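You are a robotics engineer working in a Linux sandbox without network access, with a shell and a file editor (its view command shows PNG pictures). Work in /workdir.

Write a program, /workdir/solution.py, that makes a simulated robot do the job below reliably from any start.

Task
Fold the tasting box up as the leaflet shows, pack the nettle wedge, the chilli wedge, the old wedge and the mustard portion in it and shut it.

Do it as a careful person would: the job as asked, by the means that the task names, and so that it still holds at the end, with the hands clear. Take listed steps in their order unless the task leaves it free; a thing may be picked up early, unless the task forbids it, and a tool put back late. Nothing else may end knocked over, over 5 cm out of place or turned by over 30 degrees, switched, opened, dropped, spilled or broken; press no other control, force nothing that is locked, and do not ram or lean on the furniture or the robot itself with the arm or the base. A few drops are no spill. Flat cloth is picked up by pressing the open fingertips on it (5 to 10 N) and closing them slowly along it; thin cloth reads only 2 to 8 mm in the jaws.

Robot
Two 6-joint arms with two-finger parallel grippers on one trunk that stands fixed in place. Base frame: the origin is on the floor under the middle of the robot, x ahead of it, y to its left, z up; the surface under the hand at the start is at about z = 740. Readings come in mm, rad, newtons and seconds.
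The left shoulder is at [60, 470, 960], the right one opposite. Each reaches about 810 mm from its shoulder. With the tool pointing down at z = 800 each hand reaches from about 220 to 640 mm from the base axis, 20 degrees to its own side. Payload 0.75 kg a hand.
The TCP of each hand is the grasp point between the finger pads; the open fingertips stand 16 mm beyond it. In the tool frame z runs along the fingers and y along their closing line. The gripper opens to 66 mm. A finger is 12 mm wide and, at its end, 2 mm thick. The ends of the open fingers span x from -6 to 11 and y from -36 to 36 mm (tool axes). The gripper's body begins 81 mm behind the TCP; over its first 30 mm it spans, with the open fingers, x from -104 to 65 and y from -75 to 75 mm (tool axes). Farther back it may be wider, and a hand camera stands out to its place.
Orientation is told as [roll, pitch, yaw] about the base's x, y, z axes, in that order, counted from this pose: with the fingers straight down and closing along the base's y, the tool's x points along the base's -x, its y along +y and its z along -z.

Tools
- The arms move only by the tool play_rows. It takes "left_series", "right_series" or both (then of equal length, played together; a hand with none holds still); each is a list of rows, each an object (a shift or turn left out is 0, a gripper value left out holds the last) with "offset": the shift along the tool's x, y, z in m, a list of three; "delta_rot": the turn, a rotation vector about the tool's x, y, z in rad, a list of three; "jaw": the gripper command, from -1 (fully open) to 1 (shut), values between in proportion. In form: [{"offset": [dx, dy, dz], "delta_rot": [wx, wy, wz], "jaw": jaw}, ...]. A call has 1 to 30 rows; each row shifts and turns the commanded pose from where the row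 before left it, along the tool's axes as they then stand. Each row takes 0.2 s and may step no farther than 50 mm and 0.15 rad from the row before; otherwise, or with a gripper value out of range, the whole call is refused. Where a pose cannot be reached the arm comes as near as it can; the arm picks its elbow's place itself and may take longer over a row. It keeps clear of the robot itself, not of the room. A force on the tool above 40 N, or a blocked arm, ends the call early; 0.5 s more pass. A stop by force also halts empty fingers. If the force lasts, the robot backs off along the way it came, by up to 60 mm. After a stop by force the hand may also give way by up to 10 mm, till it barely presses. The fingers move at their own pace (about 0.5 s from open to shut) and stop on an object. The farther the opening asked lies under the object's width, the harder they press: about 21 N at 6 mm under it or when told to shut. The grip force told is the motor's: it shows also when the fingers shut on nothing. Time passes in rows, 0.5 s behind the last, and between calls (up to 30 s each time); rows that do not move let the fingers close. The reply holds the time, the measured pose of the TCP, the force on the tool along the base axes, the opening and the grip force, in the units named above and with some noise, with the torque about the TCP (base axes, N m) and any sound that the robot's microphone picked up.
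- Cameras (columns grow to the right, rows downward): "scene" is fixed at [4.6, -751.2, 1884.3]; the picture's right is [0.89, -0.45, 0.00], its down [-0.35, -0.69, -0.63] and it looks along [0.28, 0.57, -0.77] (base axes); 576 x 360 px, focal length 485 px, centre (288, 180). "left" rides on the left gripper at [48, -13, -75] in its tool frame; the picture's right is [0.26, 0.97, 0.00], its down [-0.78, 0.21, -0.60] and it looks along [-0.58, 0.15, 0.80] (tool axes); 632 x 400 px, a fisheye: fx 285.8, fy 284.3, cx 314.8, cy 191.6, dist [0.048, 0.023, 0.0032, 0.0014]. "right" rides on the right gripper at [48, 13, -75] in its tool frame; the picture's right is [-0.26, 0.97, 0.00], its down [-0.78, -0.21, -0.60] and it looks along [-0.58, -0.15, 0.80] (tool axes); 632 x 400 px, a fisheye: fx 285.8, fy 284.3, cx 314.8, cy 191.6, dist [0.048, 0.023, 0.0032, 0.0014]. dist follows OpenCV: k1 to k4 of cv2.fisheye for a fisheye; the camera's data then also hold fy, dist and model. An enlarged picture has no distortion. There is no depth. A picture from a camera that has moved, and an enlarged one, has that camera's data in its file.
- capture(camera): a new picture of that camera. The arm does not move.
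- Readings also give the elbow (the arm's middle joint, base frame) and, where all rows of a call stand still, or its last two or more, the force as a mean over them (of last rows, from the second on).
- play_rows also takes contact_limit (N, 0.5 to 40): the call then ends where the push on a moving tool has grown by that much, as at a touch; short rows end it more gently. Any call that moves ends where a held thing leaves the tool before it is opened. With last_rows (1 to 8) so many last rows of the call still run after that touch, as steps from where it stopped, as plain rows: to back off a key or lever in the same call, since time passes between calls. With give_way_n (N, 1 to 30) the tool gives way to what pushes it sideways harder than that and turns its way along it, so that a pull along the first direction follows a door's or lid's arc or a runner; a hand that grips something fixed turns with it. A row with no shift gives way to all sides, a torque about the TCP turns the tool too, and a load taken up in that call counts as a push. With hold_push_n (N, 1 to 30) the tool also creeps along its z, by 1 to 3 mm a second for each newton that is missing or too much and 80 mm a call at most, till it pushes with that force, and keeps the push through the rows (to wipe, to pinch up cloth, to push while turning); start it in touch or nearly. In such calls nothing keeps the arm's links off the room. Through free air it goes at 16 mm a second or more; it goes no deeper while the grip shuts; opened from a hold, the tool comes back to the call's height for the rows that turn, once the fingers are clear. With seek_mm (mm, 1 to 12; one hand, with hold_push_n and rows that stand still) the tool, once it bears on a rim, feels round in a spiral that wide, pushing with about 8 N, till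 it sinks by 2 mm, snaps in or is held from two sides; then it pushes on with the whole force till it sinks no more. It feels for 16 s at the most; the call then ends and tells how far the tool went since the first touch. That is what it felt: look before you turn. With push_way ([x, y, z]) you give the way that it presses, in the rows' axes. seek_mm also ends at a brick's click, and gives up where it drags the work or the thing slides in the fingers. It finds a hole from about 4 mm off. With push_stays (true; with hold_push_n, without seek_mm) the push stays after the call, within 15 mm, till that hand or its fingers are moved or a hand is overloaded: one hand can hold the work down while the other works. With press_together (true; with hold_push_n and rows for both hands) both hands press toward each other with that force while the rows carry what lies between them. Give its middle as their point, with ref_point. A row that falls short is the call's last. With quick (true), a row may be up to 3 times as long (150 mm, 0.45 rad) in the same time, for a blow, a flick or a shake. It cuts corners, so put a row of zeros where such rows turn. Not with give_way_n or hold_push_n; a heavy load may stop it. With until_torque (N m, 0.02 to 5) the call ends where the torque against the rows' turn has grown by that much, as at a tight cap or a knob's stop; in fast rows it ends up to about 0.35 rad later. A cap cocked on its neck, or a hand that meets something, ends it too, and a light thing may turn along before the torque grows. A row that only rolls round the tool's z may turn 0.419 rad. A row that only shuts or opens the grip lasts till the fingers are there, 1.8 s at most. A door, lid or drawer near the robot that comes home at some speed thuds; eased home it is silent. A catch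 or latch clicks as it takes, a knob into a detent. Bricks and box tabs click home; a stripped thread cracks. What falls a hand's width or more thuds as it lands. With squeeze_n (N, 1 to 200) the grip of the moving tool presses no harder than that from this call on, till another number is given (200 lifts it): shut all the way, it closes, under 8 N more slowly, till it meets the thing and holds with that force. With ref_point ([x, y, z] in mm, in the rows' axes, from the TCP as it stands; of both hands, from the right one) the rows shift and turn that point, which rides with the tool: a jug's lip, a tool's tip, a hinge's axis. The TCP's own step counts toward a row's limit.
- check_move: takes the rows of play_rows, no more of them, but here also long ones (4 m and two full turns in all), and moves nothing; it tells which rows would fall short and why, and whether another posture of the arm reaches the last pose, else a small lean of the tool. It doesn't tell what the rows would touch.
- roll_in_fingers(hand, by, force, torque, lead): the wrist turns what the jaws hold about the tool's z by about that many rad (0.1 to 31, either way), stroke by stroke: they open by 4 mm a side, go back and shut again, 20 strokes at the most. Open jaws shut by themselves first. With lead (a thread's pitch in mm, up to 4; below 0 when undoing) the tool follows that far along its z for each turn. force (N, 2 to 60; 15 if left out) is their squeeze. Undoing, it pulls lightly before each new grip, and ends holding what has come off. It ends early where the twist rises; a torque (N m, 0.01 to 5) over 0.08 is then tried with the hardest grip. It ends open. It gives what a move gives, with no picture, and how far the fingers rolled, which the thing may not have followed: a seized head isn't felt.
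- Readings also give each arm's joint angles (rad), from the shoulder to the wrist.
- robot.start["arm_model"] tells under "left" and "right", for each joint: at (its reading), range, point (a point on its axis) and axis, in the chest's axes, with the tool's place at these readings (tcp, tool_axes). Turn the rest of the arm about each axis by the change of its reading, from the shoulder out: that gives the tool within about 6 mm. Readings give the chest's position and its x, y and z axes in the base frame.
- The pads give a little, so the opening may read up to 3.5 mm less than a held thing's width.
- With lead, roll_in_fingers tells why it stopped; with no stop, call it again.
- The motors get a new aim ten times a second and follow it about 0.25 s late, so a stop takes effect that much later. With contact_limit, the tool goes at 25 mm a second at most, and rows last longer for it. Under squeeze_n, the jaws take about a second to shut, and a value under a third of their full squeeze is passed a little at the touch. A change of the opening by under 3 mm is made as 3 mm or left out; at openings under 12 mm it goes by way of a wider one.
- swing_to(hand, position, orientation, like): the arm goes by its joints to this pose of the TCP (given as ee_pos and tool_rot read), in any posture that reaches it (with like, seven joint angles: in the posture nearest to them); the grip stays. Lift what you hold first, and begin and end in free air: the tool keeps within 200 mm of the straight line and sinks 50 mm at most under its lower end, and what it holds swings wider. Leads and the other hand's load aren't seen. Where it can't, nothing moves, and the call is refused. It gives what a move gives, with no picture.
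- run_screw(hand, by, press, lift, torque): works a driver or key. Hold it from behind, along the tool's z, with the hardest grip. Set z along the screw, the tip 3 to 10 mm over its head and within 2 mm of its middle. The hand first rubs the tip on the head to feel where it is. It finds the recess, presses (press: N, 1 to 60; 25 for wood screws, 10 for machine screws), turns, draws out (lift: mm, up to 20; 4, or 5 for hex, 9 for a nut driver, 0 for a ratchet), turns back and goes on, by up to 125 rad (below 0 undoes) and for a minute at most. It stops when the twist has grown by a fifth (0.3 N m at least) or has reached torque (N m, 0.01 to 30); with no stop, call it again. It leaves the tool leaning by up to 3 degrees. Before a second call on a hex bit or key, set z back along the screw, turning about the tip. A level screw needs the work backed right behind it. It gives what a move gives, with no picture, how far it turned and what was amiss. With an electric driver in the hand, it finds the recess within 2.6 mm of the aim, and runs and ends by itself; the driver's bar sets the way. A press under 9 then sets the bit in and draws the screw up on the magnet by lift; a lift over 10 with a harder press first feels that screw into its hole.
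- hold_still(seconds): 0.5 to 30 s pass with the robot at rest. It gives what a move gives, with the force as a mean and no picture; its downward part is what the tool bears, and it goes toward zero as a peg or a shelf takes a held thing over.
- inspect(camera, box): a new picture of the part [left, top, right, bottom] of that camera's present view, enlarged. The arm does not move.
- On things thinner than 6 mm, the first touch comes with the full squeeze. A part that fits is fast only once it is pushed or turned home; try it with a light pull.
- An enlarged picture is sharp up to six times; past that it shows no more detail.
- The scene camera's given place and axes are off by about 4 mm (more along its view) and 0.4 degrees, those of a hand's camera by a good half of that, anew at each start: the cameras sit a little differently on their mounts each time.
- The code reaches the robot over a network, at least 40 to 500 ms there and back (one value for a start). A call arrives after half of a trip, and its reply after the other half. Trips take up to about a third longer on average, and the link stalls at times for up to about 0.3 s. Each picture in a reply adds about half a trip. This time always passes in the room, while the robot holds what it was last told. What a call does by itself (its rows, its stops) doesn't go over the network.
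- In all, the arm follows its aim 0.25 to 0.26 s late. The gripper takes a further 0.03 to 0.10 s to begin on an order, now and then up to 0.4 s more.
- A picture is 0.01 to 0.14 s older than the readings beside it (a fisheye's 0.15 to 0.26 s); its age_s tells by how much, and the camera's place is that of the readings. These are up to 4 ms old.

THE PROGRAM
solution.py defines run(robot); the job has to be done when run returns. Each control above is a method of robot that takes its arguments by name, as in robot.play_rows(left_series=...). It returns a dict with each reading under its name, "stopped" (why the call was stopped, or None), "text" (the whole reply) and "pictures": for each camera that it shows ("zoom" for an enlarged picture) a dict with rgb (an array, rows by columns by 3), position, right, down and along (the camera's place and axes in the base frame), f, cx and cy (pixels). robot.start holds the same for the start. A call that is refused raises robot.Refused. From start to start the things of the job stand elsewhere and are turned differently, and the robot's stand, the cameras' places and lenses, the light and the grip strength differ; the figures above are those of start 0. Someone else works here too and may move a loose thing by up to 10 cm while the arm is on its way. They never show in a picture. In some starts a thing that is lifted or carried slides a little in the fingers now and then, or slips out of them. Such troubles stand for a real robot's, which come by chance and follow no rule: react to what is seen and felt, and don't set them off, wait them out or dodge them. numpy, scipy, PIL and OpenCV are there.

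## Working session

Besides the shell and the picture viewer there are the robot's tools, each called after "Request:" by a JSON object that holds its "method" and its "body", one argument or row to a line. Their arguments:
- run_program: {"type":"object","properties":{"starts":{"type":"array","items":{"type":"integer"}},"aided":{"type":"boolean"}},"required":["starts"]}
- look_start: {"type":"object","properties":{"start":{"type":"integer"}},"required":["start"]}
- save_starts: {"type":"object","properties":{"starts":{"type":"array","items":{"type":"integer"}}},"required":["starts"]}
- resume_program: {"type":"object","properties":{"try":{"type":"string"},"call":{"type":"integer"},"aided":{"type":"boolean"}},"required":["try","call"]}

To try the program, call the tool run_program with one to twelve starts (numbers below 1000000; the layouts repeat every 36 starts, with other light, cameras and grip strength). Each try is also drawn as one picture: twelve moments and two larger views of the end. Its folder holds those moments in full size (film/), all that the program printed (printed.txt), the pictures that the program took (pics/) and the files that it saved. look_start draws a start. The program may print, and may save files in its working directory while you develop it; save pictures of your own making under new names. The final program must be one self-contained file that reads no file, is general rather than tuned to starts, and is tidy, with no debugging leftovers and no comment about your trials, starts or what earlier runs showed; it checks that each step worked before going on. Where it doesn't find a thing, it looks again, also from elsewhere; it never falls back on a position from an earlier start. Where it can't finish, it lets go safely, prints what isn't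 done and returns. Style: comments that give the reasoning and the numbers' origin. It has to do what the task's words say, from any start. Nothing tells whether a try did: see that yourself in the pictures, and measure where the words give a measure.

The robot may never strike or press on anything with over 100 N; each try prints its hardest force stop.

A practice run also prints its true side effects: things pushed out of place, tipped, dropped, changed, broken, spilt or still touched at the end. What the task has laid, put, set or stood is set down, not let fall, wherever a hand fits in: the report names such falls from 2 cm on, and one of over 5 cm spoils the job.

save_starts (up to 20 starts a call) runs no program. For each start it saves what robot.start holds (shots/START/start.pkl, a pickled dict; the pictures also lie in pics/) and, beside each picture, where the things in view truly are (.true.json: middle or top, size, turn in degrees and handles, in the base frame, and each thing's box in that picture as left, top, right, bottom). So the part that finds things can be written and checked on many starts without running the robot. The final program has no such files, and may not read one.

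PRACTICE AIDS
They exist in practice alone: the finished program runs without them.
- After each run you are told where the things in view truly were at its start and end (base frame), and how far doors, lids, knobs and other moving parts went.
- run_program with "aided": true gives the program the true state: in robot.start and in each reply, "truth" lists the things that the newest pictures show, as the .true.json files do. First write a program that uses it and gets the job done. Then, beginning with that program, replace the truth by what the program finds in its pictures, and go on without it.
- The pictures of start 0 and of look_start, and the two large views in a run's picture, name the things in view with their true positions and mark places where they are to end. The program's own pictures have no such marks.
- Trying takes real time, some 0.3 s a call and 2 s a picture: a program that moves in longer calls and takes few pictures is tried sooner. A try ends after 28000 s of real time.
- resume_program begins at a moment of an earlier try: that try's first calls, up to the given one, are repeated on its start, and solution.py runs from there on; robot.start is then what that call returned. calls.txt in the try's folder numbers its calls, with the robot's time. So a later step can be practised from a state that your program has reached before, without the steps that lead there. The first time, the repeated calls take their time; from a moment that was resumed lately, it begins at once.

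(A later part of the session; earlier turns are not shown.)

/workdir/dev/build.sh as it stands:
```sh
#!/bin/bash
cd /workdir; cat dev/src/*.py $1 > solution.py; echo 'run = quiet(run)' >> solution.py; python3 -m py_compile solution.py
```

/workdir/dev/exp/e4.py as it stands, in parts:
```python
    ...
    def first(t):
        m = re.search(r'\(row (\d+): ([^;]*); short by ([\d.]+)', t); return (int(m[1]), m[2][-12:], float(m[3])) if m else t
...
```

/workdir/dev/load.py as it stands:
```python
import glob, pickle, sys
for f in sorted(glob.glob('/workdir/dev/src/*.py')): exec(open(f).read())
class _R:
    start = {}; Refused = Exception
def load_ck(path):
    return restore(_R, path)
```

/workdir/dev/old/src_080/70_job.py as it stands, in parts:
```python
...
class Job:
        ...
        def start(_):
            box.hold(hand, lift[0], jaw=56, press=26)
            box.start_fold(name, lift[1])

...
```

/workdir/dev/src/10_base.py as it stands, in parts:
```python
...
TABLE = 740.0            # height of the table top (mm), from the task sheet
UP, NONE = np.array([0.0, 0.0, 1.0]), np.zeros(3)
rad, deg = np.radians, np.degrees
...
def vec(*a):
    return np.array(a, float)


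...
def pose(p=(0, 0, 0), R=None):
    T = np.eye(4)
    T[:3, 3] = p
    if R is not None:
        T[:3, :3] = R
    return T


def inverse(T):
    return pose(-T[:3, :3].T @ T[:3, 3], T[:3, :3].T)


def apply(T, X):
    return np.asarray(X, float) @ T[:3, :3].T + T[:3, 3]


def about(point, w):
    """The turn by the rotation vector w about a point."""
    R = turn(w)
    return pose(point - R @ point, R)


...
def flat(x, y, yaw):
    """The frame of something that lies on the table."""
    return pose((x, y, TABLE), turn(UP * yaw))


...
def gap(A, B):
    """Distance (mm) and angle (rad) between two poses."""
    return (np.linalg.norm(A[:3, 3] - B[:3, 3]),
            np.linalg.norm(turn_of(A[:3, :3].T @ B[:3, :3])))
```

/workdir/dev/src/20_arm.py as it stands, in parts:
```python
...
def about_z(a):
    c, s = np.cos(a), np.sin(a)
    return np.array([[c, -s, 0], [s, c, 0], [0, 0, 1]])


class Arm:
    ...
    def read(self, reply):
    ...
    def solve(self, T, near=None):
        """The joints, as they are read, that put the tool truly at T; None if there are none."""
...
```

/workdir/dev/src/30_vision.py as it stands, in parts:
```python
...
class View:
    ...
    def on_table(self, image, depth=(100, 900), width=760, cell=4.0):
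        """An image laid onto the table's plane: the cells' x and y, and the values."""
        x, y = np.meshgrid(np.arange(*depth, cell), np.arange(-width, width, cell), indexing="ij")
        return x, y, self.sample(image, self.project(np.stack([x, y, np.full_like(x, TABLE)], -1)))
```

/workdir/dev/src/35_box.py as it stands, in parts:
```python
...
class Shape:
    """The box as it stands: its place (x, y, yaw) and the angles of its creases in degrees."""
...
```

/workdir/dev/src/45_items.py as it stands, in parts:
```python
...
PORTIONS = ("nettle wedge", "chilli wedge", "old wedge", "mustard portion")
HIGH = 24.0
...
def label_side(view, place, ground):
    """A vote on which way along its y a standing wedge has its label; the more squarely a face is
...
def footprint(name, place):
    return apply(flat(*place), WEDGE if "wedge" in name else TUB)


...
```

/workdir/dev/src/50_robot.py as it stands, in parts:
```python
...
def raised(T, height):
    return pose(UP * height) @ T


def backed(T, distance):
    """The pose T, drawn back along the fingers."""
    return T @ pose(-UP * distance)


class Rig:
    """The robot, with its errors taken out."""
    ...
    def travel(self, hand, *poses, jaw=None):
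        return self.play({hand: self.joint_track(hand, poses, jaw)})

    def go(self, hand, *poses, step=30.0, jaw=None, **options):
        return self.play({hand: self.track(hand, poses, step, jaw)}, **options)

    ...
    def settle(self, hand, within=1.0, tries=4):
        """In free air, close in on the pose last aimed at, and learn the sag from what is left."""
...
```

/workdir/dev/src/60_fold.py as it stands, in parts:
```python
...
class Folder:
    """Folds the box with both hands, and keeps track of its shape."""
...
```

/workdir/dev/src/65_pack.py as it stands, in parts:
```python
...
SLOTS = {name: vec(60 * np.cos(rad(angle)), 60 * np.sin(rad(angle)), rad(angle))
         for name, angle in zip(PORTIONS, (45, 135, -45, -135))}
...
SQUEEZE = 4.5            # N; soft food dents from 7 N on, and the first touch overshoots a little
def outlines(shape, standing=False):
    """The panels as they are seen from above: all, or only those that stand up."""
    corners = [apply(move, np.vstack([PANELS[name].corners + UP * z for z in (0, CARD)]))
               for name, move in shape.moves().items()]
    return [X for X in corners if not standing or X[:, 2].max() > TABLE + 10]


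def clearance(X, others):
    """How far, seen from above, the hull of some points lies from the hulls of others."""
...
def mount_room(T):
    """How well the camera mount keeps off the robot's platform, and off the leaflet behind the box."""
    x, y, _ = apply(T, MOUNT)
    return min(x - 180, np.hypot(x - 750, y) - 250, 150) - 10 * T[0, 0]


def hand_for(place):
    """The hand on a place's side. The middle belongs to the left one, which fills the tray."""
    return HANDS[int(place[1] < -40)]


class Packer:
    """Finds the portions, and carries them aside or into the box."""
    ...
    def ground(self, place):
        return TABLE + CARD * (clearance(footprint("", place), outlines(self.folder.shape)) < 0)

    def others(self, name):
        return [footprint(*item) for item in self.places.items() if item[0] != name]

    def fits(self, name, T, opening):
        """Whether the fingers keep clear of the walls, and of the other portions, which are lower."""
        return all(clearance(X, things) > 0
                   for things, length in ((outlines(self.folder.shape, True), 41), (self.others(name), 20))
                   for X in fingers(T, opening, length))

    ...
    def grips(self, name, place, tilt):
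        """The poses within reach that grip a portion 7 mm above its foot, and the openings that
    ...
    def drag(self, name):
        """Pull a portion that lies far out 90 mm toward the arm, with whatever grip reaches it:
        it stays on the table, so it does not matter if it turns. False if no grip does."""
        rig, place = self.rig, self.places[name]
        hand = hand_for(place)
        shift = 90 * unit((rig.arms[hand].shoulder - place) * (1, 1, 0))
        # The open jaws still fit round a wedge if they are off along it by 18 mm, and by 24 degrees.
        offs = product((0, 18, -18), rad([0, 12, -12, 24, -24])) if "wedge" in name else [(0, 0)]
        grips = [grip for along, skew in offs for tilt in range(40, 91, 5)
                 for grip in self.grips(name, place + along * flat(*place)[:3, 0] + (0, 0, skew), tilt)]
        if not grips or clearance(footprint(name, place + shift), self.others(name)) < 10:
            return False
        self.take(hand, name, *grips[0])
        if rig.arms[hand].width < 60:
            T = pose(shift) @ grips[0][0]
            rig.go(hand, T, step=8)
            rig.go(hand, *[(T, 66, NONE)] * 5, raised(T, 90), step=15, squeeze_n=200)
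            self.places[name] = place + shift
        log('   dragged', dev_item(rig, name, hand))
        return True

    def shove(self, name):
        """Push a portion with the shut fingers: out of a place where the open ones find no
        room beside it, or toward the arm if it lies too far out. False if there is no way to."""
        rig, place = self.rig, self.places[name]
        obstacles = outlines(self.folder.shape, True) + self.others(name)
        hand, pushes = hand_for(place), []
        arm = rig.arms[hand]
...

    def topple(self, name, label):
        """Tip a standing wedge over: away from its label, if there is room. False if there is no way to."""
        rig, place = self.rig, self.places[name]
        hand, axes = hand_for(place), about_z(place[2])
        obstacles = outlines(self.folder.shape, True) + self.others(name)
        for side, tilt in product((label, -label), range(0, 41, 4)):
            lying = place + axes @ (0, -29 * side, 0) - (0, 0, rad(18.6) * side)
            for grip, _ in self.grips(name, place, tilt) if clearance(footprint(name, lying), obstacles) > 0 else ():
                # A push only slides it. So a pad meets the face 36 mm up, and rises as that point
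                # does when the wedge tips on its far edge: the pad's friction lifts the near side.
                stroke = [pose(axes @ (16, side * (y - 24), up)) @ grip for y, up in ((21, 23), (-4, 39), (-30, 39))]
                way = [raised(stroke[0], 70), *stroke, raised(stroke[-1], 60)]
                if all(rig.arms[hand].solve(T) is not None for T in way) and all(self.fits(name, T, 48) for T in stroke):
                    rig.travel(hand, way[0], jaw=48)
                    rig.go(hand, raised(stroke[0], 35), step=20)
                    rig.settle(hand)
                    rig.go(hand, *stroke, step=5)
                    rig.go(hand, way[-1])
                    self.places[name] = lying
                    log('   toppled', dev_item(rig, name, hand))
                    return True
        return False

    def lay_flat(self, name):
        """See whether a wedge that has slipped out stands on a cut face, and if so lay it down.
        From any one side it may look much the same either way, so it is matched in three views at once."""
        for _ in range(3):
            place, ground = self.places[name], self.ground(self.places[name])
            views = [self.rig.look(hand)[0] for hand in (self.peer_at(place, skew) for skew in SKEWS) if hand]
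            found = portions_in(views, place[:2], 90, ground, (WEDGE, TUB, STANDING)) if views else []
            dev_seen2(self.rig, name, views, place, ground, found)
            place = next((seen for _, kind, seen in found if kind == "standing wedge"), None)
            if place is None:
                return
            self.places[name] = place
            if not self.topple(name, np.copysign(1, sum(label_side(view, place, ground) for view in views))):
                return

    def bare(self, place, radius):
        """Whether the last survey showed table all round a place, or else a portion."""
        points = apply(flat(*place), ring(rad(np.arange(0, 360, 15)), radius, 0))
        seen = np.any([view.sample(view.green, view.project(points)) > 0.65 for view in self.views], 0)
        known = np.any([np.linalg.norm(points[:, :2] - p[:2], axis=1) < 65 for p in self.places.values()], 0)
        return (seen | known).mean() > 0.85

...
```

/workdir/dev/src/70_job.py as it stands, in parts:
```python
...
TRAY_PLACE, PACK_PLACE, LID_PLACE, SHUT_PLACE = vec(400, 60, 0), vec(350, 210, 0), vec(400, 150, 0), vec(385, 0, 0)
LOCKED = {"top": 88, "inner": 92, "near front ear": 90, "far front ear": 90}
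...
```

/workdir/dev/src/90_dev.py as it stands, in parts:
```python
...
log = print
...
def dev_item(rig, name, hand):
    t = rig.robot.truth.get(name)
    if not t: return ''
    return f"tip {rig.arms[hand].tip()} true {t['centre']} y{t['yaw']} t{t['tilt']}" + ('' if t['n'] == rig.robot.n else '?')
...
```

Request:
{"method": "run_program", "body": {
  "starts": [3,5],
  "aided": true
}}

```text
start 3: the program ran to its end; ended at 643 s after 331 calls; force stops 0; side effects: nettle wedge was let fall 3 cm into its place; picture: runs/120_start3/film.png
truly, at the start (base frame, mm): tasting box middle [448.0, 100.0, 741.0], turned -177.0 degrees; nettle wedge middle [562.0, 390.0, 752.0], turned -35.0 degrees; tasting box inside top [448.0, 98.0, 743.0], turned -177.0 degrees; chilli wedge middle [410.0, 439.0, 752.0], turned 139.0 degrees; old wedge middle [377.0, -422.0, 752.0], turned -114.0 degrees; mustard portion middle [697.0, -453.0, 752.0], turned -32.0 degrees; tasting box right lid wing middle [354.0, -151.0, 741.0], turned to 0.0 degrees (shut 90.0, open 0.0); tasting box right front ear middle [323.0, 216.0, 741.0], turned to -0.0 degrees (shut 90.0, open 0.0); tasting box right back ear middle [337.0, -29.0, 741.0], turned to 0.0 degrees (shut 90.0, open 0.0); tasting box right side middle [330.0, 93.0, 741.0], turned to 0.0 degrees (shut 90.0, open 0.0); tasting box lid middle [461.0, -141.0, 741.0], turned to 0.0 degrees (shut 90.0, open 0.0); tasting box front wall middle [441.0, 223.0, 741.0], turned to -0.0 degrees (shut 90.0, open 0.0); tasting box back wall middle [455.0, -23.0, 741.0], turned to -0.0 degrees (shut 90.0, open 0.0); tasting box wall top middle [439.0, 253.0, 741.0], turned to -0.0 degrees (shut 90.0, open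 0.0); tasting box lid flap middle [467.0, -254.0, 741.0], turned to 0.0 degrees (shut 90.0, open 0.0); tasting box inner wall middle [438.0, 282.0, 741.0], turned to -0.0 degrees (shut 90.0, open 0.0)
truly, at the end (base frame, mm): tasting box middle [448.0, 100.0, 741.0], turned -177.0 degrees; nettle wedge middle [527.0, 482.0, 752.0], turned 0.0 degrees; tasting box inside top [448.0, 98.0, 743.0], turned -177.0 degrees; chilli wedge middle [456.0, 482.0, 753.0], turned -141.0 degrees; old wedge middle [377.0, -422.0, 752.0], turned -114.0 degrees; mustard portion middle [697.0, -453.0, 752.0], turned -32.0 degrees; tasting box inner wall middle [438.0, 282.0, 741.0], turned to -0.0 degrees (shut 90.0, open 0.0); tasting box wall top middle [439.0, 253.0, 741.0], turned to -0.0 degrees (shut 90.0, open 0.0); tasting box right front ear middle [323.0, 216.0, 741.0], turned to -0.0 degrees (shut 90.0, open 0.0); tasting box lid flap middle [467.0, -254.0, 741.0], turned to 0.0 degrees (shut 90.0, open 0.0); tasting box front wall middle [441.0, 223.0, 741.0], turned to -0.0 degrees (shut 90.0, open 0.0); tasting box right lid wing middle [354.0, -151.0, 741.0], turned to 0.0 degrees (shut 90.0, open 0.0); tasting box left front ear middle [559.0, 229.0, 741.0], turned to -0.0 degrees (shut 90.0, open 0.0); tasting box lid middle [461.0, -141.0, 741.0], turned to 0.0 degrees (shut 90.0, open 0.0); tasting box right side middle [330.0, 93.0, 741.0], turned to 0.0 degrees (shut 90.0, open 0.0); tasting box left lid wing middle [569.0, -139.0, 741.0], turned to 0.0 degrees (shut 90.0, open 0.0)
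truly, parts that move: tasting box right lid wing turns from 90 (shut) to 0 (open) degrees: 0 at the start, 0 to 0 on the way, 0 at the end; tasting box right front ear turns from 90 (shut) to 0 (open) degrees: -0 at the start, -0 to -0 on the way, -0 at the end; tasting box right back ear turns from 90 (shut) to 0 (open) degrees: 0 at the start, 0 to 0 on the way, 0 at the end; tasting box right side turns from 90 (shut) to 0 (open) degrees: 0 at the start, 0 to 0 on the way, 0 at the end; tasting box lid turns from 90 (shut) to 0 (open) degrees: 0 at the start, 0 to 0 on the way, 0 at the end; tasting box front wall turns from 90 (shut) to 0 (open) degrees: -0 at the start, -0 to -0 on the way, -0 at the end; tasting box back wall turns from 90 (shut) to 0 (open) degrees: -0 at the start, -0 to -0 on the way, -0 at the end; tasting box wall top turns from 90 (shut) to 0 (open) degrees: -0 at the start, -0 to -0 on the way, -0 at the end
   look chilli wedge [453.2 473.5] [(0.55, 'net', [536.0, 481.0, 0.0]), (0.53, 'chi', [453.0, 473.0, 24.0])]
   look chilli wedge [452.7 473. ] [(0.44, 'chi', [455.0, 479.0, 33.0])]

start 5: the program ran to its end; ended at 918 s after 465 calls; force stops 0; side effects: none; picture: runs/120_start5/film.png
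truly, at the start (base frame, mm): tasting box middle [403.0, 104.0, 741.0], turned 161.0 degrees; nettle wedge middle [531.0, 407.0, 752.0], turned 111.0 degrees; tasting box inside top [403.0, 102.0, 743.0], turned 161.0 degrees; chilli wedge middle [425.0, 424.0, 752.0], turned -98.0 degrees; old wedge middle [579.0, -427.0, 752.0], turned -113.0 degrees; mustard portion middle [431.0, -330.0, 752.0], turned -5.0 degrees; tasting box lid middle [326.0, -125.0, 741.0], turned to 0.0 degrees (shut 90.0, open 0.0); tasting box front wall middle [443.0, 220.0, 741.0], turned to -0.0 degrees (shut 90.0, open 0.0); tasting box back wall middle [364.0, -13.0, 741.0], turned to -0.0 degrees (shut 90.0, open 0.0); tasting box wall top middle [452.0, 249.0, 741.0], turned to -0.0 degrees (shut 90.0, open 0.0); tasting box right front ear middle [331.0, 258.0, 741.0], turned to -0.0 degrees (shut 90.0, open 0.0); tasting box right lid wing middle [223.0, -94.0, 741.0], turned to 0.0 degrees (shut 90.0, open 0.0); tasting box inner wall middle [462.0, 277.0, 741.0], turned to -0.0 degrees (shut 90.0, open 0.0); tasting box left lid wing middle [427.0, -163.0, 741.0], turned to 0.0 degrees (shut 90.0, open 0.0); tasting box right side middle [291.0, 142.0, 741.0], turned to 0.0 degrees (shut 90.0, open 0.0); tasting box right back ear middle [252.0, 25.0, 741.0], turned to 0.0 degrees (shut 90.0, open 0.0)
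truly, at the end (base frame, mm): tasting box middle [403.0, 104.0, 741.0], turned 161.0 degrees; nettle wedge middle [519.0, 489.0, 753.0], turned 24.0 degrees; tasting box inside top [403.0, 102.0, 743.0], turned 161.0 degrees; chilli wedge middle [430.0, 486.0, 753.0], turned 175.0 degrees; old wedge middle [579.0, -427.0, 752.0], turned -113.0 degrees; mustard portion middle [431.0, -330.0, 752.0], turned -5.0 degrees; tasting box right front ear middle [331.0, 258.0, 741.0], turned to -0.0 degrees (shut 90.0, open 0.0); tasting box lid flap middle [290.0, -232.0, 741.0], turned to 0.0 degrees (shut 90.0, open 0.0); tasting box inner wall middle [462.0, 277.0, 741.0], turned to -0.0 degrees (shut 90.0, open 0.0); tasting box wall top middle [452.0, 249.0, 741.0], turned to -0.0 degrees (shut 90.0, open 0.0); tasting box front wall middle [443.0, 220.0, 741.0], turned to -0.0 degrees (shut 90.0, open 0.0); tasting box left lid wing middle [427.0, -163.0, 741.0], turned to 0.0 degrees (shut 90.0, open 0.0); tasting box right side middle [291.0, 142.0, 741.0], turned to 0.0 degrees (shut 90.0, open 0.0); tasting box lid middle [326.0, -125.0, 741.0], turned to 0.0 degrees (shut 90.0, open 0.0); tasting box left front ear middle [554.0, 182.0, 741.0], turned to -0.0 degrees (shut 90.0, open 0.0); tasting box right lid wing middle [223.0, -94.0, 741.0], turned to 0.0 degrees (shut 90.0, open 0.0)
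truly, parts that move: tasting box lid turns from 90 (shut) to 0 (open) degrees: 0 at the start, 0 to 0 on the way, 0 at the end; tasting box front wall turns from 90 (shut) to 0 (open) degrees: -0 at the start, -0 to -0 on the way, -0 at the end; tasting box back wall turns from 90 (shut) to 0 (open) degrees: -0 at the start, -0 to -0 on the way, -0 at the end; tasting box wall top turns from 90 (shut) to 0 (open) degrees: -0 at the start, -0 to -0 on the way, -0 at the end; tasting box right front ear turns from 90 (shut) to 0 (open) degrees: -0 at the start, -0 to -0 on the way, -0 at the end; tasting box right lid wing turns from 90 (shut) to 0 (open) degrees: 0 at the start, 0 to 0 on the way, 0 at the end; tasting box inner wall turns from 90 (shut) to 0 (open) degrees: -0 at the start, -0 to -0 on the way, -0 at the end; tasting box left lid wing turns from 90 (shut) to 0 (open) degrees: 0 at the start, 0 to 0 on the way, 0 at the end
   label 0.57 0.083
   label -0.18 0.084
   toppled tip [408.1 443.6 845.7] true [430.0, 486.0, 753.0] y175.0 t90
AFTER chilli wedge tip [407.7 442.8 846.7] true [430.0, 486.0, 753.0] y175.0 t90
```

```bash
cd /workdir; for d in runs/120_*; do echo == $d; grep -v "look \|cal \|grip \|label" $d/log.txt | sed -E 's/ +/ /g; s/\.0([],])/\1/g; s/tip \[[^]]*\]//' | cut -c1-170; done
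```

```text
== runs/120_start3
DROPPED nettle wedge  true [550, 403, 752] y142.0 t0 108
 fallen [(0.59, 'net', [541, 410, 143])]
AFTER nettle wedge  true [550, 403, 752] y142.0 t0
DROPPED nettle wedge  true [557, 499, 752] y163.0 t0 138
 fallen [(0.6, 'net', [547, 502, 165])]
AFTER nettle wedge  true [557, 499, 752] y163.0 t0
DROPPED nettle wedge  true [552, 493, 752] y-104.0 t0 169
 fallen [(0.56, 'net', [549, 482, 256])]
AFTER nettle wedge  true [552, 493, 752] y-104.0 t0
DROPPED nettle wedge  true [527, 482, 752] y0.0 t0 199
 fallen [(0.6, 'net', [537, 481, 0])]
AFTER nettle wedge  true [527, 482, 752] y0.0 t0
DROPPED chilli wedge  true [401, 472, 752] y-55.0 t0 234
 fallen [(0.64, 'chi', [407, 462, 306])]
AFTER chilli wedge  true [401, 472, 752] y-55.0 t0
DROPPED chilli wedge  true [454, 546, 753] y171.0 t90 264
 fallen [(0.69, 'sta', [443, 547, 171])]
 toppled  true [449, 527, 753] y-176.0 t90
 fallen [(0.72, 'sta', [438, 526, 184])]
 toppled  true [449, 501, 753] y-156.0 t90
 fallen [(0.69, 'sta', [439, 496, 205]), (0.39, 'net', [536, 481, 0])]
 toppled  true [456, 482, 753] y-141.0 t90
AFTER chilli wedge  true [456, 482, 753] y-141.0 t90
== runs/120_start5
DROPPED nettle wedge  true [565, 507, 752] y174.0 t0 102
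 fallen [(0.59, 'net', [557, 509, 175])]
AFTER nettle wedge  true [565, 507, 752] y174.0 t0
DROPPED nettle wedge  true [514, 430, 753] y-12.0 t90 132
 fallen [(0.59, 'sta', [527, 428, 349])]
 toppled  true [519, 446, 753] y-2.0 t90
 fallen [(0.59, 'sta', [532, 445, -3])]
 toppled  true [521, 467, 753] y10.0 t90
 fallen [(0.58, 'sta', [534, 469, 10])]
 toppled  true [519, 489, 753] y24.0 t90
AFTER nettle wedge  true [519, 489, 753] y24.0 t90
TROUBLE the nettle wedge is not to be found
DROPPED chilli wedge  true [395, 421, 752] y41.0 t0 270
 fallen [(0.71, 'chi', [405, 428, 42])]
AFTER chilli wedge  true [395, 421, 752] y41.0 t0
DROPPED chilli wedge  true [428, 466, 752] y174.0 t0 307
 fallen [(0.63, 'chi', [420, 467, 173]), (0.49, 'sta', [531, 492, 23])]
AFTER chilli wedge  true [428, 466, 752] y174.0 t0
DROPPED chilli wedge  true [430, 402, 752] y-157.0 t0 363
 fallen [(0.73, 'chi', [424, 398, 203]), (0.35, 'sta', [531, 492, 23])]
AFTER chilli wedge  true [430, 402, 752] y-157.0 t0
DROPPED chilli wedge  true [444, 520, 753] y154.0 t90 417
 fallen [(0.64, 'sta', [438, 523, 154])]
 toppled  true [436, 505, 753] y163.0 t90
 fallen [(0.75, 'sta', [428, 507, 164])]
 toppled  true [432, 494, 753] y170.0 t90
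 fallen [(0.74, 'sta', [425, 495, 170])]
 toppled  true [430, 486, 753] y175.0 t90
AFTER chilli wedge  true [430, 486, 753] y175.0 t90
```

```bash
cd /workdir; rm -rf runs/120_*/pics; python3 - <<'E'
p='dev/src/65_pack.py'; s=open(p).read()
a=s.index('    def topple(self'); b=s.index('    def lay_flat(self')
s=s[:a]+'''    def tiltings(self, name, label):
        """The ways to tilt a standing wedge to 44 degrees, past its balance at 35: the hand's poses
        and where the wedge then lies. Those that leave its label up, and turn it least, come first."""
        place, walls = self.places[name], outlines(self.folder.shape, True)
        arm, obstacles = self.rig.arms[hand_for(place)], walls + self.others(name)
        frame = raised(flat(*place), self.ground(place) - TABLE)
        # It is held high up, so that the leaning hand keeps above the other portions.
        holds = [pose((18, 0, 22)) @ inverse(frame) @ grip
                 for tilt in range(0, 41, 8) for grip, _ in self.grips(name, place, tilt)]
        spins = [0, 30, -30, 60, -60, 90, -90] if clearance(footprint("", place), obstacles) > 28 else [0]
        for side, spin, hold in product((label, -label), rad(spins), holds):
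            turned = frame @ pose(R=about_z(spin))
            lying = place + turned[:3, 1] * -29 * side + (0, 0, spin - rad(18.6) * side)
            way = [frame @ hold, raised(turned @ hold, 2),
                   *(turned @ about(vec(0, -HIGH / 2 * side, 0), rad([angle * side, 0, 0])) @ hold for angle in (22, 44))]
            way.append(backed(way[-1], 45))
            # The lower end of the fingers' rail has to miss the walls, the robot's platform and the leaflet.
            rail = apply(way[-2], list(product((-25, 25), np.sign(-way[-2][2, 1]) * vec(60, 80), (-70, -100))))
            if (clearance(footprint(name, lying), obstacles) > 0 and clearance(rail, walls) > 0
                    and 220 < rail[0, 0] < 530 and all(mount_room(T) > 0 and self.fits(name, T, 44) for T in way[1:-1])
                    and all(arm.solve(T) is not None for T in (*way, raised(way[-1], 60)))):
                yield way, lying

    def topple(self, name, way):
        """Grip a standing wedge by its flat faces, tilt it, and draw the fingers out from under it."""
        rig, hand, (grip, *tilts, away) = self.rig, hand_for(self.places[name]), way
        rig.travel(hand, raised(grip, 60), jaw=44)
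        rig.go(hand, raised(grip, 30), step=20)
        rig.settle(hand)
        rig.go(hand, grip, step=10)
        rig.go(hand, *[(grip, 0, NONE)] * 10, squeeze_n=SQUEEZE)
        log('   pinched', rig.arms[hand].width)
        rig.go(hand, *tilts, step=8)
        rig.go(hand, *[(tilts[-1], 44, NONE)] * 5, away, raised(away, 60), step=12, squeeze_n=200)
        log('   toppled', dev_item(rig, name, hand))

'''+s[b:]
a=s.index('            self.places[name] = place\n            if not self.topple'); b=s.index('    def bare(self')
s=s[:a]+'''            self.places[name] = place
            label = np.copysign(1, sum(label_side(view, place, ground) for view in views))
            way, lying = next(self.tiltings(name, label), (None, None))
            if way is None:
                log('   no tilting')
                return
            self.topple(name, way)
            self.places[name] = lying

'''+s[b:]
open(p,'w').write(s)
E
cat > dev/tiltsim.py <<'E'
exec(open('/workdir/dev/load.py').read())
import time
st_ = pickle.load(open('/workdir/shots/0/start.pkl', 'rb'))
class Rb: start = st_; Refused = Exception
rig = Rig(Rb)
ANG = {'far side': 90, 'near side': 90, 'far back ear': 92, 'near back ear': 92, 'front': 89.5, **LOCKED}
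f = Folder(rig, Shape(PACK_PLACE, ANG)); pk = Packer(f); rng = np.random.default_rng(0)
for region, lo, hi in (('right table', (330,-480), (600,-250)), ('left table', (480,330), (600,500)), ('far side', (490,50), (520,300)), ('lid', (300,-120), (450,70)), ('gap', (340,80), (360,150)), ('tray0', (310,160), (390,260)), ('tray2', (320,150), (380,200))):
    res = []; t0 = time.time()
    for k in range(16):
        for _ in range(200):
            p = vec(*rng.uniform(lo, hi), rng.uniform(0, 6.28) if region != 'gap' else np.pi/2*rng.choice([1,-1]))
            pk.places = {n: f.shape.on_table(SLOTS[n]) for n in PORTIONS[:2 * (region == 'tray2')]}
            if clearance(footprint('wedge', p), outlines(f.shape, True) + pk.others('x')) > 0: break
        pk.places['old wedge'] = p; label = rng.choice([1, -1])
        r = next(pk.tiltings('old wedge', label), None)
        if r is None: res.append('-'); continue
        way, lying = r; dy = (inverse(way[0]) @ way[1])
        spin = gap(way[0], way[1])[1]; axis = (way[3][:3, :3] @ way[1][:3, :3].T)
        lab = (way[3][:3, :3] @ way[0][:3, :3].T @ about_z(p[2]) @ vec(0, label, 0))[2]
        res.append(('U' if lab > 0 else 'd') + str(int(round(deg(spin)))))
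    print(region, *res, f'{(time.time()-t0)/16:.1f}s')
E
python3 dev/tiltsim.py
```

```text
right table U0 U0 U0 U0 U0 U0 U0 U0 U30 U0 U0 U0 U0 U0 U0 U0 0.1s
left table U0 U30 U60 U60 U30 U30 U0 U90 U60 U0 U0 U60 U30 U90 U30 U30 0.1s
far side U0 d0 U0 U30 U30 U60 d0 U30 U30 U0 U30 U30 U0 - U0 U60 0.1s
lid U0 U60 U30 U0 U0 U30 U0 - U0 U0 U90 U0 U0 U60 U0 U0 0.1s
gap - - - U0 - - - - - d0 - - U0 U0 U0 - 0.1s
tray0 U30 U0 U0 - U30 d60 U0 U30 - U30 U90 d0 - d0 U0 d0 0.1s
tray2 U0 U0 - - - - - d0 U0 - - U0 - d0 - - 0.1s
```

```bash
cd /workdir; python3 - <<'E'
p='dev/src/65_pack.py'; s=open(p).read()
s=s.replace('''            if way is None:
                log('   no tilting')
                return
            self.topple(name, way)
            self.places[name] = lying
''','''            if way:
                self.topple(name, way)
                self.places[name] = lying
            elif not self.shove(name):
                return
''').replace('''three views at once."""
        for _ in range(3):''','''three views at once."""
        for _ in range(4):''')
open(p,'w').write(s)
E
dev/build.sh dev/exp/e70.py
```

```text
(no output)
```

Request:
{"method": "run_program", "body": {
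  "starts": [4,5],
  "aided": true
}}

```text
start 4: the program ran to its end; ended at 779 s after 380 calls; force stops 0; side effects: none; picture: runs/121_start4/film.png
truly, at the start (base frame, mm): tasting box middle [367.0, 132.0, 741.0], turned -177.0 degrees; nettle wedge middle [566.0, 489.0, 752.0], turned 43.0 degrees; tasting box inside top [368.0, 130.0, 743.0], turned -177.0 degrees; chilli wedge middle [397.0, 421.0, 752.0], turned -165.0 degrees; old wedge middle [619.0, -325.0, 752.0], turned -54.0 degrees; mustard portion middle [343.0, -352.0, 752.0], turned 61.0 degrees; tasting box inner wall middle [359.0, 314.0, 741.0], turned to -0.0 degrees (shut 90.0, open 0.0); tasting box wall top middle [360.0, 285.0, 741.0], turned to -0.0 degrees (shut 90.0, open 0.0); tasting box front wall middle [362.0, 255.0, 741.0], turned to -0.0 degrees (shut 90.0, open 0.0); tasting box left front ear middle [480.0, 260.0, 741.0], turned to -0.0 degrees (shut 90.0, open 0.0); tasting box right lid wing middle [271.0, -118.0, 741.0], turned to 0.0 degrees (shut 90.0, open 0.0); tasting box right back ear middle [255.0, 4.0, 741.0], turned to 0.0 degrees (shut 90.0, open 0.0); tasting box lid middle [379.0, -109.0, 741.0], turned to 0.0 degrees (shut 90.0, open 0.0); tasting box right front ear middle [244.0, 249.0, 741.0], turned to -0.0 degrees (shut 90.0, open 0.0); tasting box back wall middle [373.0, 9.0, 741.0], turned to -0.0 degrees (shut 90.0, open 0.0); tasting box left side middle [486.0, 137.0, 741.0], turned to 0.0 degrees (shut 90.0, open 0.0)
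truly, at the end (base frame, mm): tasting box middle [368.0, 131.0, 741.0], turned -177.0 degrees; nettle wedge middle [520.0, 459.0, 752.0], turned -15.0 degrees; tasting box inside top [368.0, 129.0, 743.0], turned -177.0 degrees; chilli wedge middle [371.0, 268.0, 755.0], turned 86.0 degrees; old wedge middle [619.0, -325.0, 752.0], turned -54.0 degrees; mustard portion middle [343.0, -352.0, 752.0], turned 61.0 degrees; tasting box inner wall middle [359.0, 313.0, 741.0], turned to 0.0 degrees (shut 90.0, open 0.0); tasting box wall top middle [360.0, 284.0, 741.0], turned to -0.0 degrees (shut 90.0, open 0.0); tasting box front wall middle [362.0, 254.0, 742.0], turned to 0.0 degrees (shut 90.0, open 0.0); tasting box right front ear middle [244.0, 248.0, 742.0], turned to 0.0 degrees (shut 90.0, open 0.0); tasting box lid flap middle [384.0, -224.0, 741.0], turned to 0.0 degrees (shut 90.0, open 0.0); tasting box left front ear middle [480.0, 259.0, 742.0], turned to 0.0 degrees (shut 90.0, open 0.0); tasting box right lid wing middle [271.0, -119.0, 741.0], turned to 0.0 degrees (shut 90.0, open 0.0); tasting box lid middle [379.0, -110.0, 741.0], turned to -0.0 degrees (shut 90.0, open 0.0); tasting box right side middle [249.0, 125.0, 742.0], turned to 0.0 degrees (shut 90.0, open 0.0); tasting box left side middle [486.0, 136.0, 741.0], turned to 0.0 degrees (shut 90.0, open 0.0)
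truly, parts that move: tasting box inner wall turns from 90 (shut) to 0 (open) degrees: -0 at the start, -0 to 0.1 on the way, 0 at the end; tasting box wall top turns from 90 (shut) to 0 (open) degrees: -0 at the start, -0 to 0.1 on the way, -0 at the end; tasting box front wall turns from 90 (shut) to 0 (open) degrees: -0 at the start, -0 to 0.2 on the way, 0 at the end; tasting box left front ear turns from 90 (shut) to 0 (open) degrees: -0 at the start, -0 to -0 on the way, 0 at the end; tasting box right lid wing turns from 90 (shut) to 0 (open) degrees: 0 at the start, 0 to 0 on the way, 0 at the end; tasting box right back ear turns from 90 (shut) to 0 (open) degrees: 0 at the start, 0 to 0 on the way, 0 at the end; tasting box lid turns from 90 (shut) to 0 (open) degrees: 0 at the start, 0 to 0 on the way, -0 at the end; tasting box right front ear turns from 90 (shut) to 0 (open) degrees: -0 at the start, -0 to -0 on the way, 0 at the end
   toppled tip [392.2 289.8 863.6] true [371.0, 268.0, 755.0] y86.0 t0
   fallen [(0.64, 'chi', [369.0, 277.0, 85.0])]
AFTER chilli wedge tip [344.8 355.  849.9] true [371.0, 268.0, 755.0] y86.0 t0

start 5: the program ran to its end; ended at 549 s after 275 calls; force stops 0; side effects: nettle wedge was let fall 4 cm into its place; chilli wedge was let fall 4 cm into its place; picture: runs/121_start5/film.png
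truly, at the start (base frame, mm): tasting box middle [403.0, 104.0, 741.0], turned 161.0 degrees; nettle wedge middle [531.0, 407.0, 752.0], turned 111.0 degrees; tasting box inside top [403.0, 102.0, 743.0], turned 161.0 degrees; chilli wedge middle [425.0, 424.0, 752.0], turned -98.0 degrees; old wedge middle [579.0, -427.0, 752.0], turned -113.0 degrees; mustard portion middle [431.0, -330.0, 752.0], turned -5.0 degrees; tasting box lid middle [326.0, -125.0, 741.0], turned to 0.0 degrees (shut 90.0, open 0.0); tasting box front wall middle [443.0, 220.0, 741.0], turned to -0.0 degrees (shut 90.0, open 0.0); tasting box back wall middle [364.0, -13.0, 741.0], turned to -0.0 degrees (shut 90.0, open 0.0); tasting box wall top middle [452.0, 249.0, 741.0], turned to -0.0 degrees (shut 90.0, open 0.0); tasting box right front ear middle [331.0, 258.0, 741.0], turned to -0.0 degrees (shut 90.0, open 0.0); tasting box right lid wing middle [223.0, -94.0, 741.0], turned to 0.0 degrees (shut 90.0, open 0.0); tasting box inner wall middle [462.0, 277.0, 741.0], turned to -0.0 degrees (shut 90.0, open 0.0); tasting box left lid wing middle [427.0, -163.0, 741.0], turned to 0.0 degrees (shut 90.0, open 0.0); tasting box right side middle [291.0, 142.0, 741.0], turned to 0.0 degrees (shut 90.0, open 0.0); tasting box right back ear middle [252.0, 25.0, 741.0], turned to 0.0 degrees (shut 90.0, open 0.0)
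truly, at the end (base frame, mm): tasting box middle [403.0, 104.0, 741.0], turned 161.0 degrees; nettle wedge middle [587.0, 522.0, 753.0], turned 152.0 degrees; tasting box inside top [403.0, 102.0, 743.0], turned 161.0 degrees; chilli wedge middle [429.0, 414.0, 752.0], turned 8.0 degrees; old wedge middle [579.0, -427.0, 752.0], turned -113.0 degrees; mustard portion middle [431.0, -330.0, 752.0], turned -5.0 degrees; tasting box right front ear middle [331.0, 258.0, 741.0], turned to -0.0 degrees (shut 90.0, open 0.0); tasting box lid flap middle [290.0, -232.0, 741.0], turned to 0.0 degrees (shut 90.0, open 0.0); tasting box inner wall middle [462.0, 277.0, 741.0], turned to -0.0 degrees (shut 90.0, open 0.0); tasting box wall top middle [452.0, 249.0, 741.0], turned to -0.0 degrees (shut 90.0, open 0.0); tasting box front wall middle [443.0, 220.0, 741.0], turned to -0.0 degrees (shut 90.0, open 0.0); tasting box left lid wing middle [427.0, -163.0, 741.0], turned to 0.0 degrees (shut 90.0, open 0.0); tasting box right side middle [291.0, 142.0, 741.0], turned to 0.0 degrees (shut 90.0, open 0.0); tasting box lid middle [326.0, -125.0, 741.0], turned to 0.0 degrees (shut 90.0, open 0.0); tasting box left front ear middle [554.0, 182.0, 741.0], turned to -0.0 degrees (shut 90.0, open 0.0); tasting box right lid wing middle [223.0, -94.0, 741.0], turned to 0.0 degrees (shut 90.0, open 0.0)
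truly, parts that move: tasting box lid turns from 90 (shut) to 0 (open) degrees: 0 at the start, 0 to 0 on the way, 0 at the end; tasting box front wall turns from 90 (shut) to 0 (open) degrees: -0 at the start, -0 to -0 on the way, -0 at the end; tasting box back wall turns from 90 (shut) to 0 (open) degrees: -0 at the start, -0 to -0 on the way, -0 at the end; tasting box wall top turns from 90 (shut) to 0 (open) degrees: -0 at the start, -0 to -0 on the way, -0 at the end; tasting box right front ear turns from 90 (shut) to 0 (open) degrees: -0 at the start, -0 to -0 on the way, -0 at the end; tasting box right lid wing turns from 90 (shut) to 0 (open) degrees: 0 at the start, 0 to 0 on the way, 0 at the end; tasting box inner wall turns from 90 (shut) to 0 (open) degrees: -0 at the start, -0 to -0 on the way, -0 at the end; tasting box left lid wing turns from 90 (shut) to 0 (open) degrees: 0 at the start, 0 to 0 on the way, 0 at the end
   fallen [(0.75, 'chi', [443.0, 415.0, 8.0])]
AFTER chilli wedge tip [386.3 479.9 849.7] true [429.0, 414.0, 752.0] y8.0 t180
```

```bash
cd /workdir; for d in runs/121_*; do echo == $d; grep -v "look \|cal \|grip \|label" $d/log.txt | sed -E 's/ +/ /g; s/\.0([],])/\1/g; s/tip \[[^]]*\]//' | cut -c1-170; done
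```

```text
== runs/121_start4
DROPPED nettle wedge  true [571, 451, 752] y23.0 t0 106
 fallen [(0.49, 'net', [579, 450, 23])]
AFTER nettle wedge  true [571, 451, 752] y23.0 t0
DROPPED nettle wedge  true [571, 471, 752] y79.0 t0 135
 fallen [(0.58, 'net', [572, 477, 79])]
AFTER nettle wedge  true [571, 471, 752] y79.0 t0
DROPPED nettle wedge  true [546, 395, 752] y120.0 t0 164
 fallen [(0.6, 'net', [539, 400, 120])]
AFTER nettle wedge  true [546, 395, 752] y120.0 t0
DROPPED nettle wedge  true [520, 459, 752] y-15.0 t0 196
 fallen [(0.52, 'net', [528, 452, 346])]
AFTER nettle wedge  true [520, 459, 752] y-15.0 t0
DROPPED chilli wedge  true [402, 413, 752] y38.0 t0 226
 fallen [(0.7, 'chi', [410, 417, 39])]
AFTER chilli wedge  true [402, 413, 752] y38.0 t0
 call 258 play_rows [] stopped in row 7 (left hand): the held thing left the tool; the commanded pose is now the measured one
DROPPED chilli wedge  true [377, 420, 752] y99.0 t0 265
 fallen [(0.75, 'chi', [374, 428, 101])]
AFTER chilli wedge  true [377, 420, 752] y99.0 t0
DROPPED chilli wedge  true [433, 383, 753] y53.0 t90 297
 fallen [(0.69, 'sta', [438, 388, 51])]
 pinched 24.1
 toppled  true [414, 399, 752] y65.0 t0
 fallen [(0.74, 'chi', [417, 406, 64])]
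AFTER chilli wedge  true [414, 399, 752] y65.0 t0
 call 346 play_rows ['heard: thud'] stopped in row 27 (left hand): the held thing left the tool; the commanded pose is now the measured one
DROPPED chilli wedge  true [346, 261, 756] y102.0 t90 352
 fallen [(0.56, 'sta', [341, 268, 104]), (0.4, 'chi', [339, 306, 84])]
 pinched 23.8
 toppled  true [371, 268, 755] y86.0 t0
 fallen [(0.64, 'chi', [369, 277, 85])]
AFTER chilli wedge  true [371, 268, 755] y86.0 t0
== runs/121_start5
DROPPED nettle wedge  true [587, 523, 753] y151.0 t90 102
 fallen [(0.54, 'sta', [581, 528, 152])]
 pinched 23.6
TROUBLE the left hand cannot reach [561. 512. 769.]
DROPPED chilli wedge  true [420, 441, 752] y50.0 t0 148
 fallen [(0.73, 'chi', [431, 449, 50])]
AFTER chilli wedge  true [420, 441, 752] y50.0 t0
DROPPED chilli wedge  true [466, 472, 752] y-100.0 t180 183
 fallen [(0.75, 'chi', [468, 461, 261])]
AFTER chilli wedge  true [466, 472, 752] y-100.0 t180
DROPPED chilli wedge  true [441, 555, 753] y-41.0 t90 215
 fallen [(0.53, 'sta', [451, 548, 317])]
 pinched 23.6
 toppled  true [454, 573, 752] y-28.0 t0
 fallen [(0.63, 'chi', [467, 569, 333])]
AFTER chilli wedge  true [454, 573, 752] y-28.0 t0
DROPPED chilli wedge  true [429, 414, 752] y8.0 t180 263
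 fallen [(0.75, 'chi', [443, 415, 8])]
AFTER chilli wedge  true [429, 414, 752] y8.0 t180
```

```bash
cd /workdir; rm -rf runs/121_*/pics; grep -n "def solve" -A42 dev/src/20_arm.py; grep -n "Q_MIN\|Q_MAX" dev/src/20_arm.py | head -3
```

```text
110:    def solve(self, T, near=None):
111-        """The joints, as they are read, that put the tool truly at T; None if there are none."""
112-        offsets = rad(self.error[:6])
113-        q = self.joints_for(inverse(small(self.error[6:12], self.shoulder)) @ T,
114-                            None if near is None else near + offsets)
115-        if q is None:
116-            return None
117-        q = q - offsets
118-        # With the elbow straighter than 0.2 rad, the allowance for friction would be out of reach.
119-        fits = (q > Q_MIN + 0.03).all() and (q < Q_MAX - 0.03).all() and q[2] > 0.4
120-        return q if fits else None
121-
122-    def loads(self, q, push):
123-        """How far the joints give under the arm's weight, and under a push of the fingertips."""
124-        def energies(q):
125-            elbow, wrist, R = self.links(q)
126-            tip = wrist + R @ (TIP + UP * WRIST_TO_TCP)
127-            return vec(WEIGHTS @ (elbow[2], wrist[2], R[2, 2]), tip @ push)
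128-
129-        slopes = (np.array([energies(q + d) for d in np.eye(6) * 1e-4]) - energies(q)) / 1e-4
130-        return slopes[:, 0] * SAG, slopes[:, 1] / STIFFNESS
131-
132-    def idle(self, q):
133-        """The command that keeps the joints at q, with no push."""
134-        return self.nominal(q + self.loads(q, NONE)[0] + self.bias)
135-
136-    def row(self, q, jaw=None, push=None):
137-        """The row that takes the joints to q, and pushes there. It moves the book-keeping on."""
138-        self.push = np.zeros(3) if push is None else push
139-        sag, strain = self.loads(q, self.push)
140-        self.way = np.clip(self.way + (q + strain - self.aim - self.strain) / rad(0.08), -1, 1)
141-        self.aim, self.strain = q, strain
142-        friction = FRICTION + FRICTION_BY_SAG * np.abs(sag + strain)
143-        command = self.nominal(q + sag + strain + friction * self.way + self.bias)
144-        # A row may be 50 mm and 0.15 rad long; the next one makes up for what is cut off.
145-        command = between(self.command, command, 1 / max(1, *np.divide(gap(self.command, command), (49, 0.147))))
146-        step = inverse(self.command) @ command
147-        self.command = command
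148-        row = {"offset": (step[:3, 3] / 1000).tolist(), "delta_rot": turn_of(step[:3, :3]).tolist()}
149-        if jaw is not None and jaw != self.jaw:
150-            self.jaw = jaw
151-            row["jaw"] = float(np.clip(1 - jaw / 33, -1, 1))
152-        return row
12:Q_MIN = vec(-3.054, -1.815, 0.035, -3.054, -1.833, -3.054)
13:Q_MAX = vec(3.054, 1.222, 3.107, 3.054, 2.199, 3.054)
119:        fits = (q > Q_MIN + 0.03).all() and (q < Q_MAX - 0.03).all() and q[2] > 0.4
```

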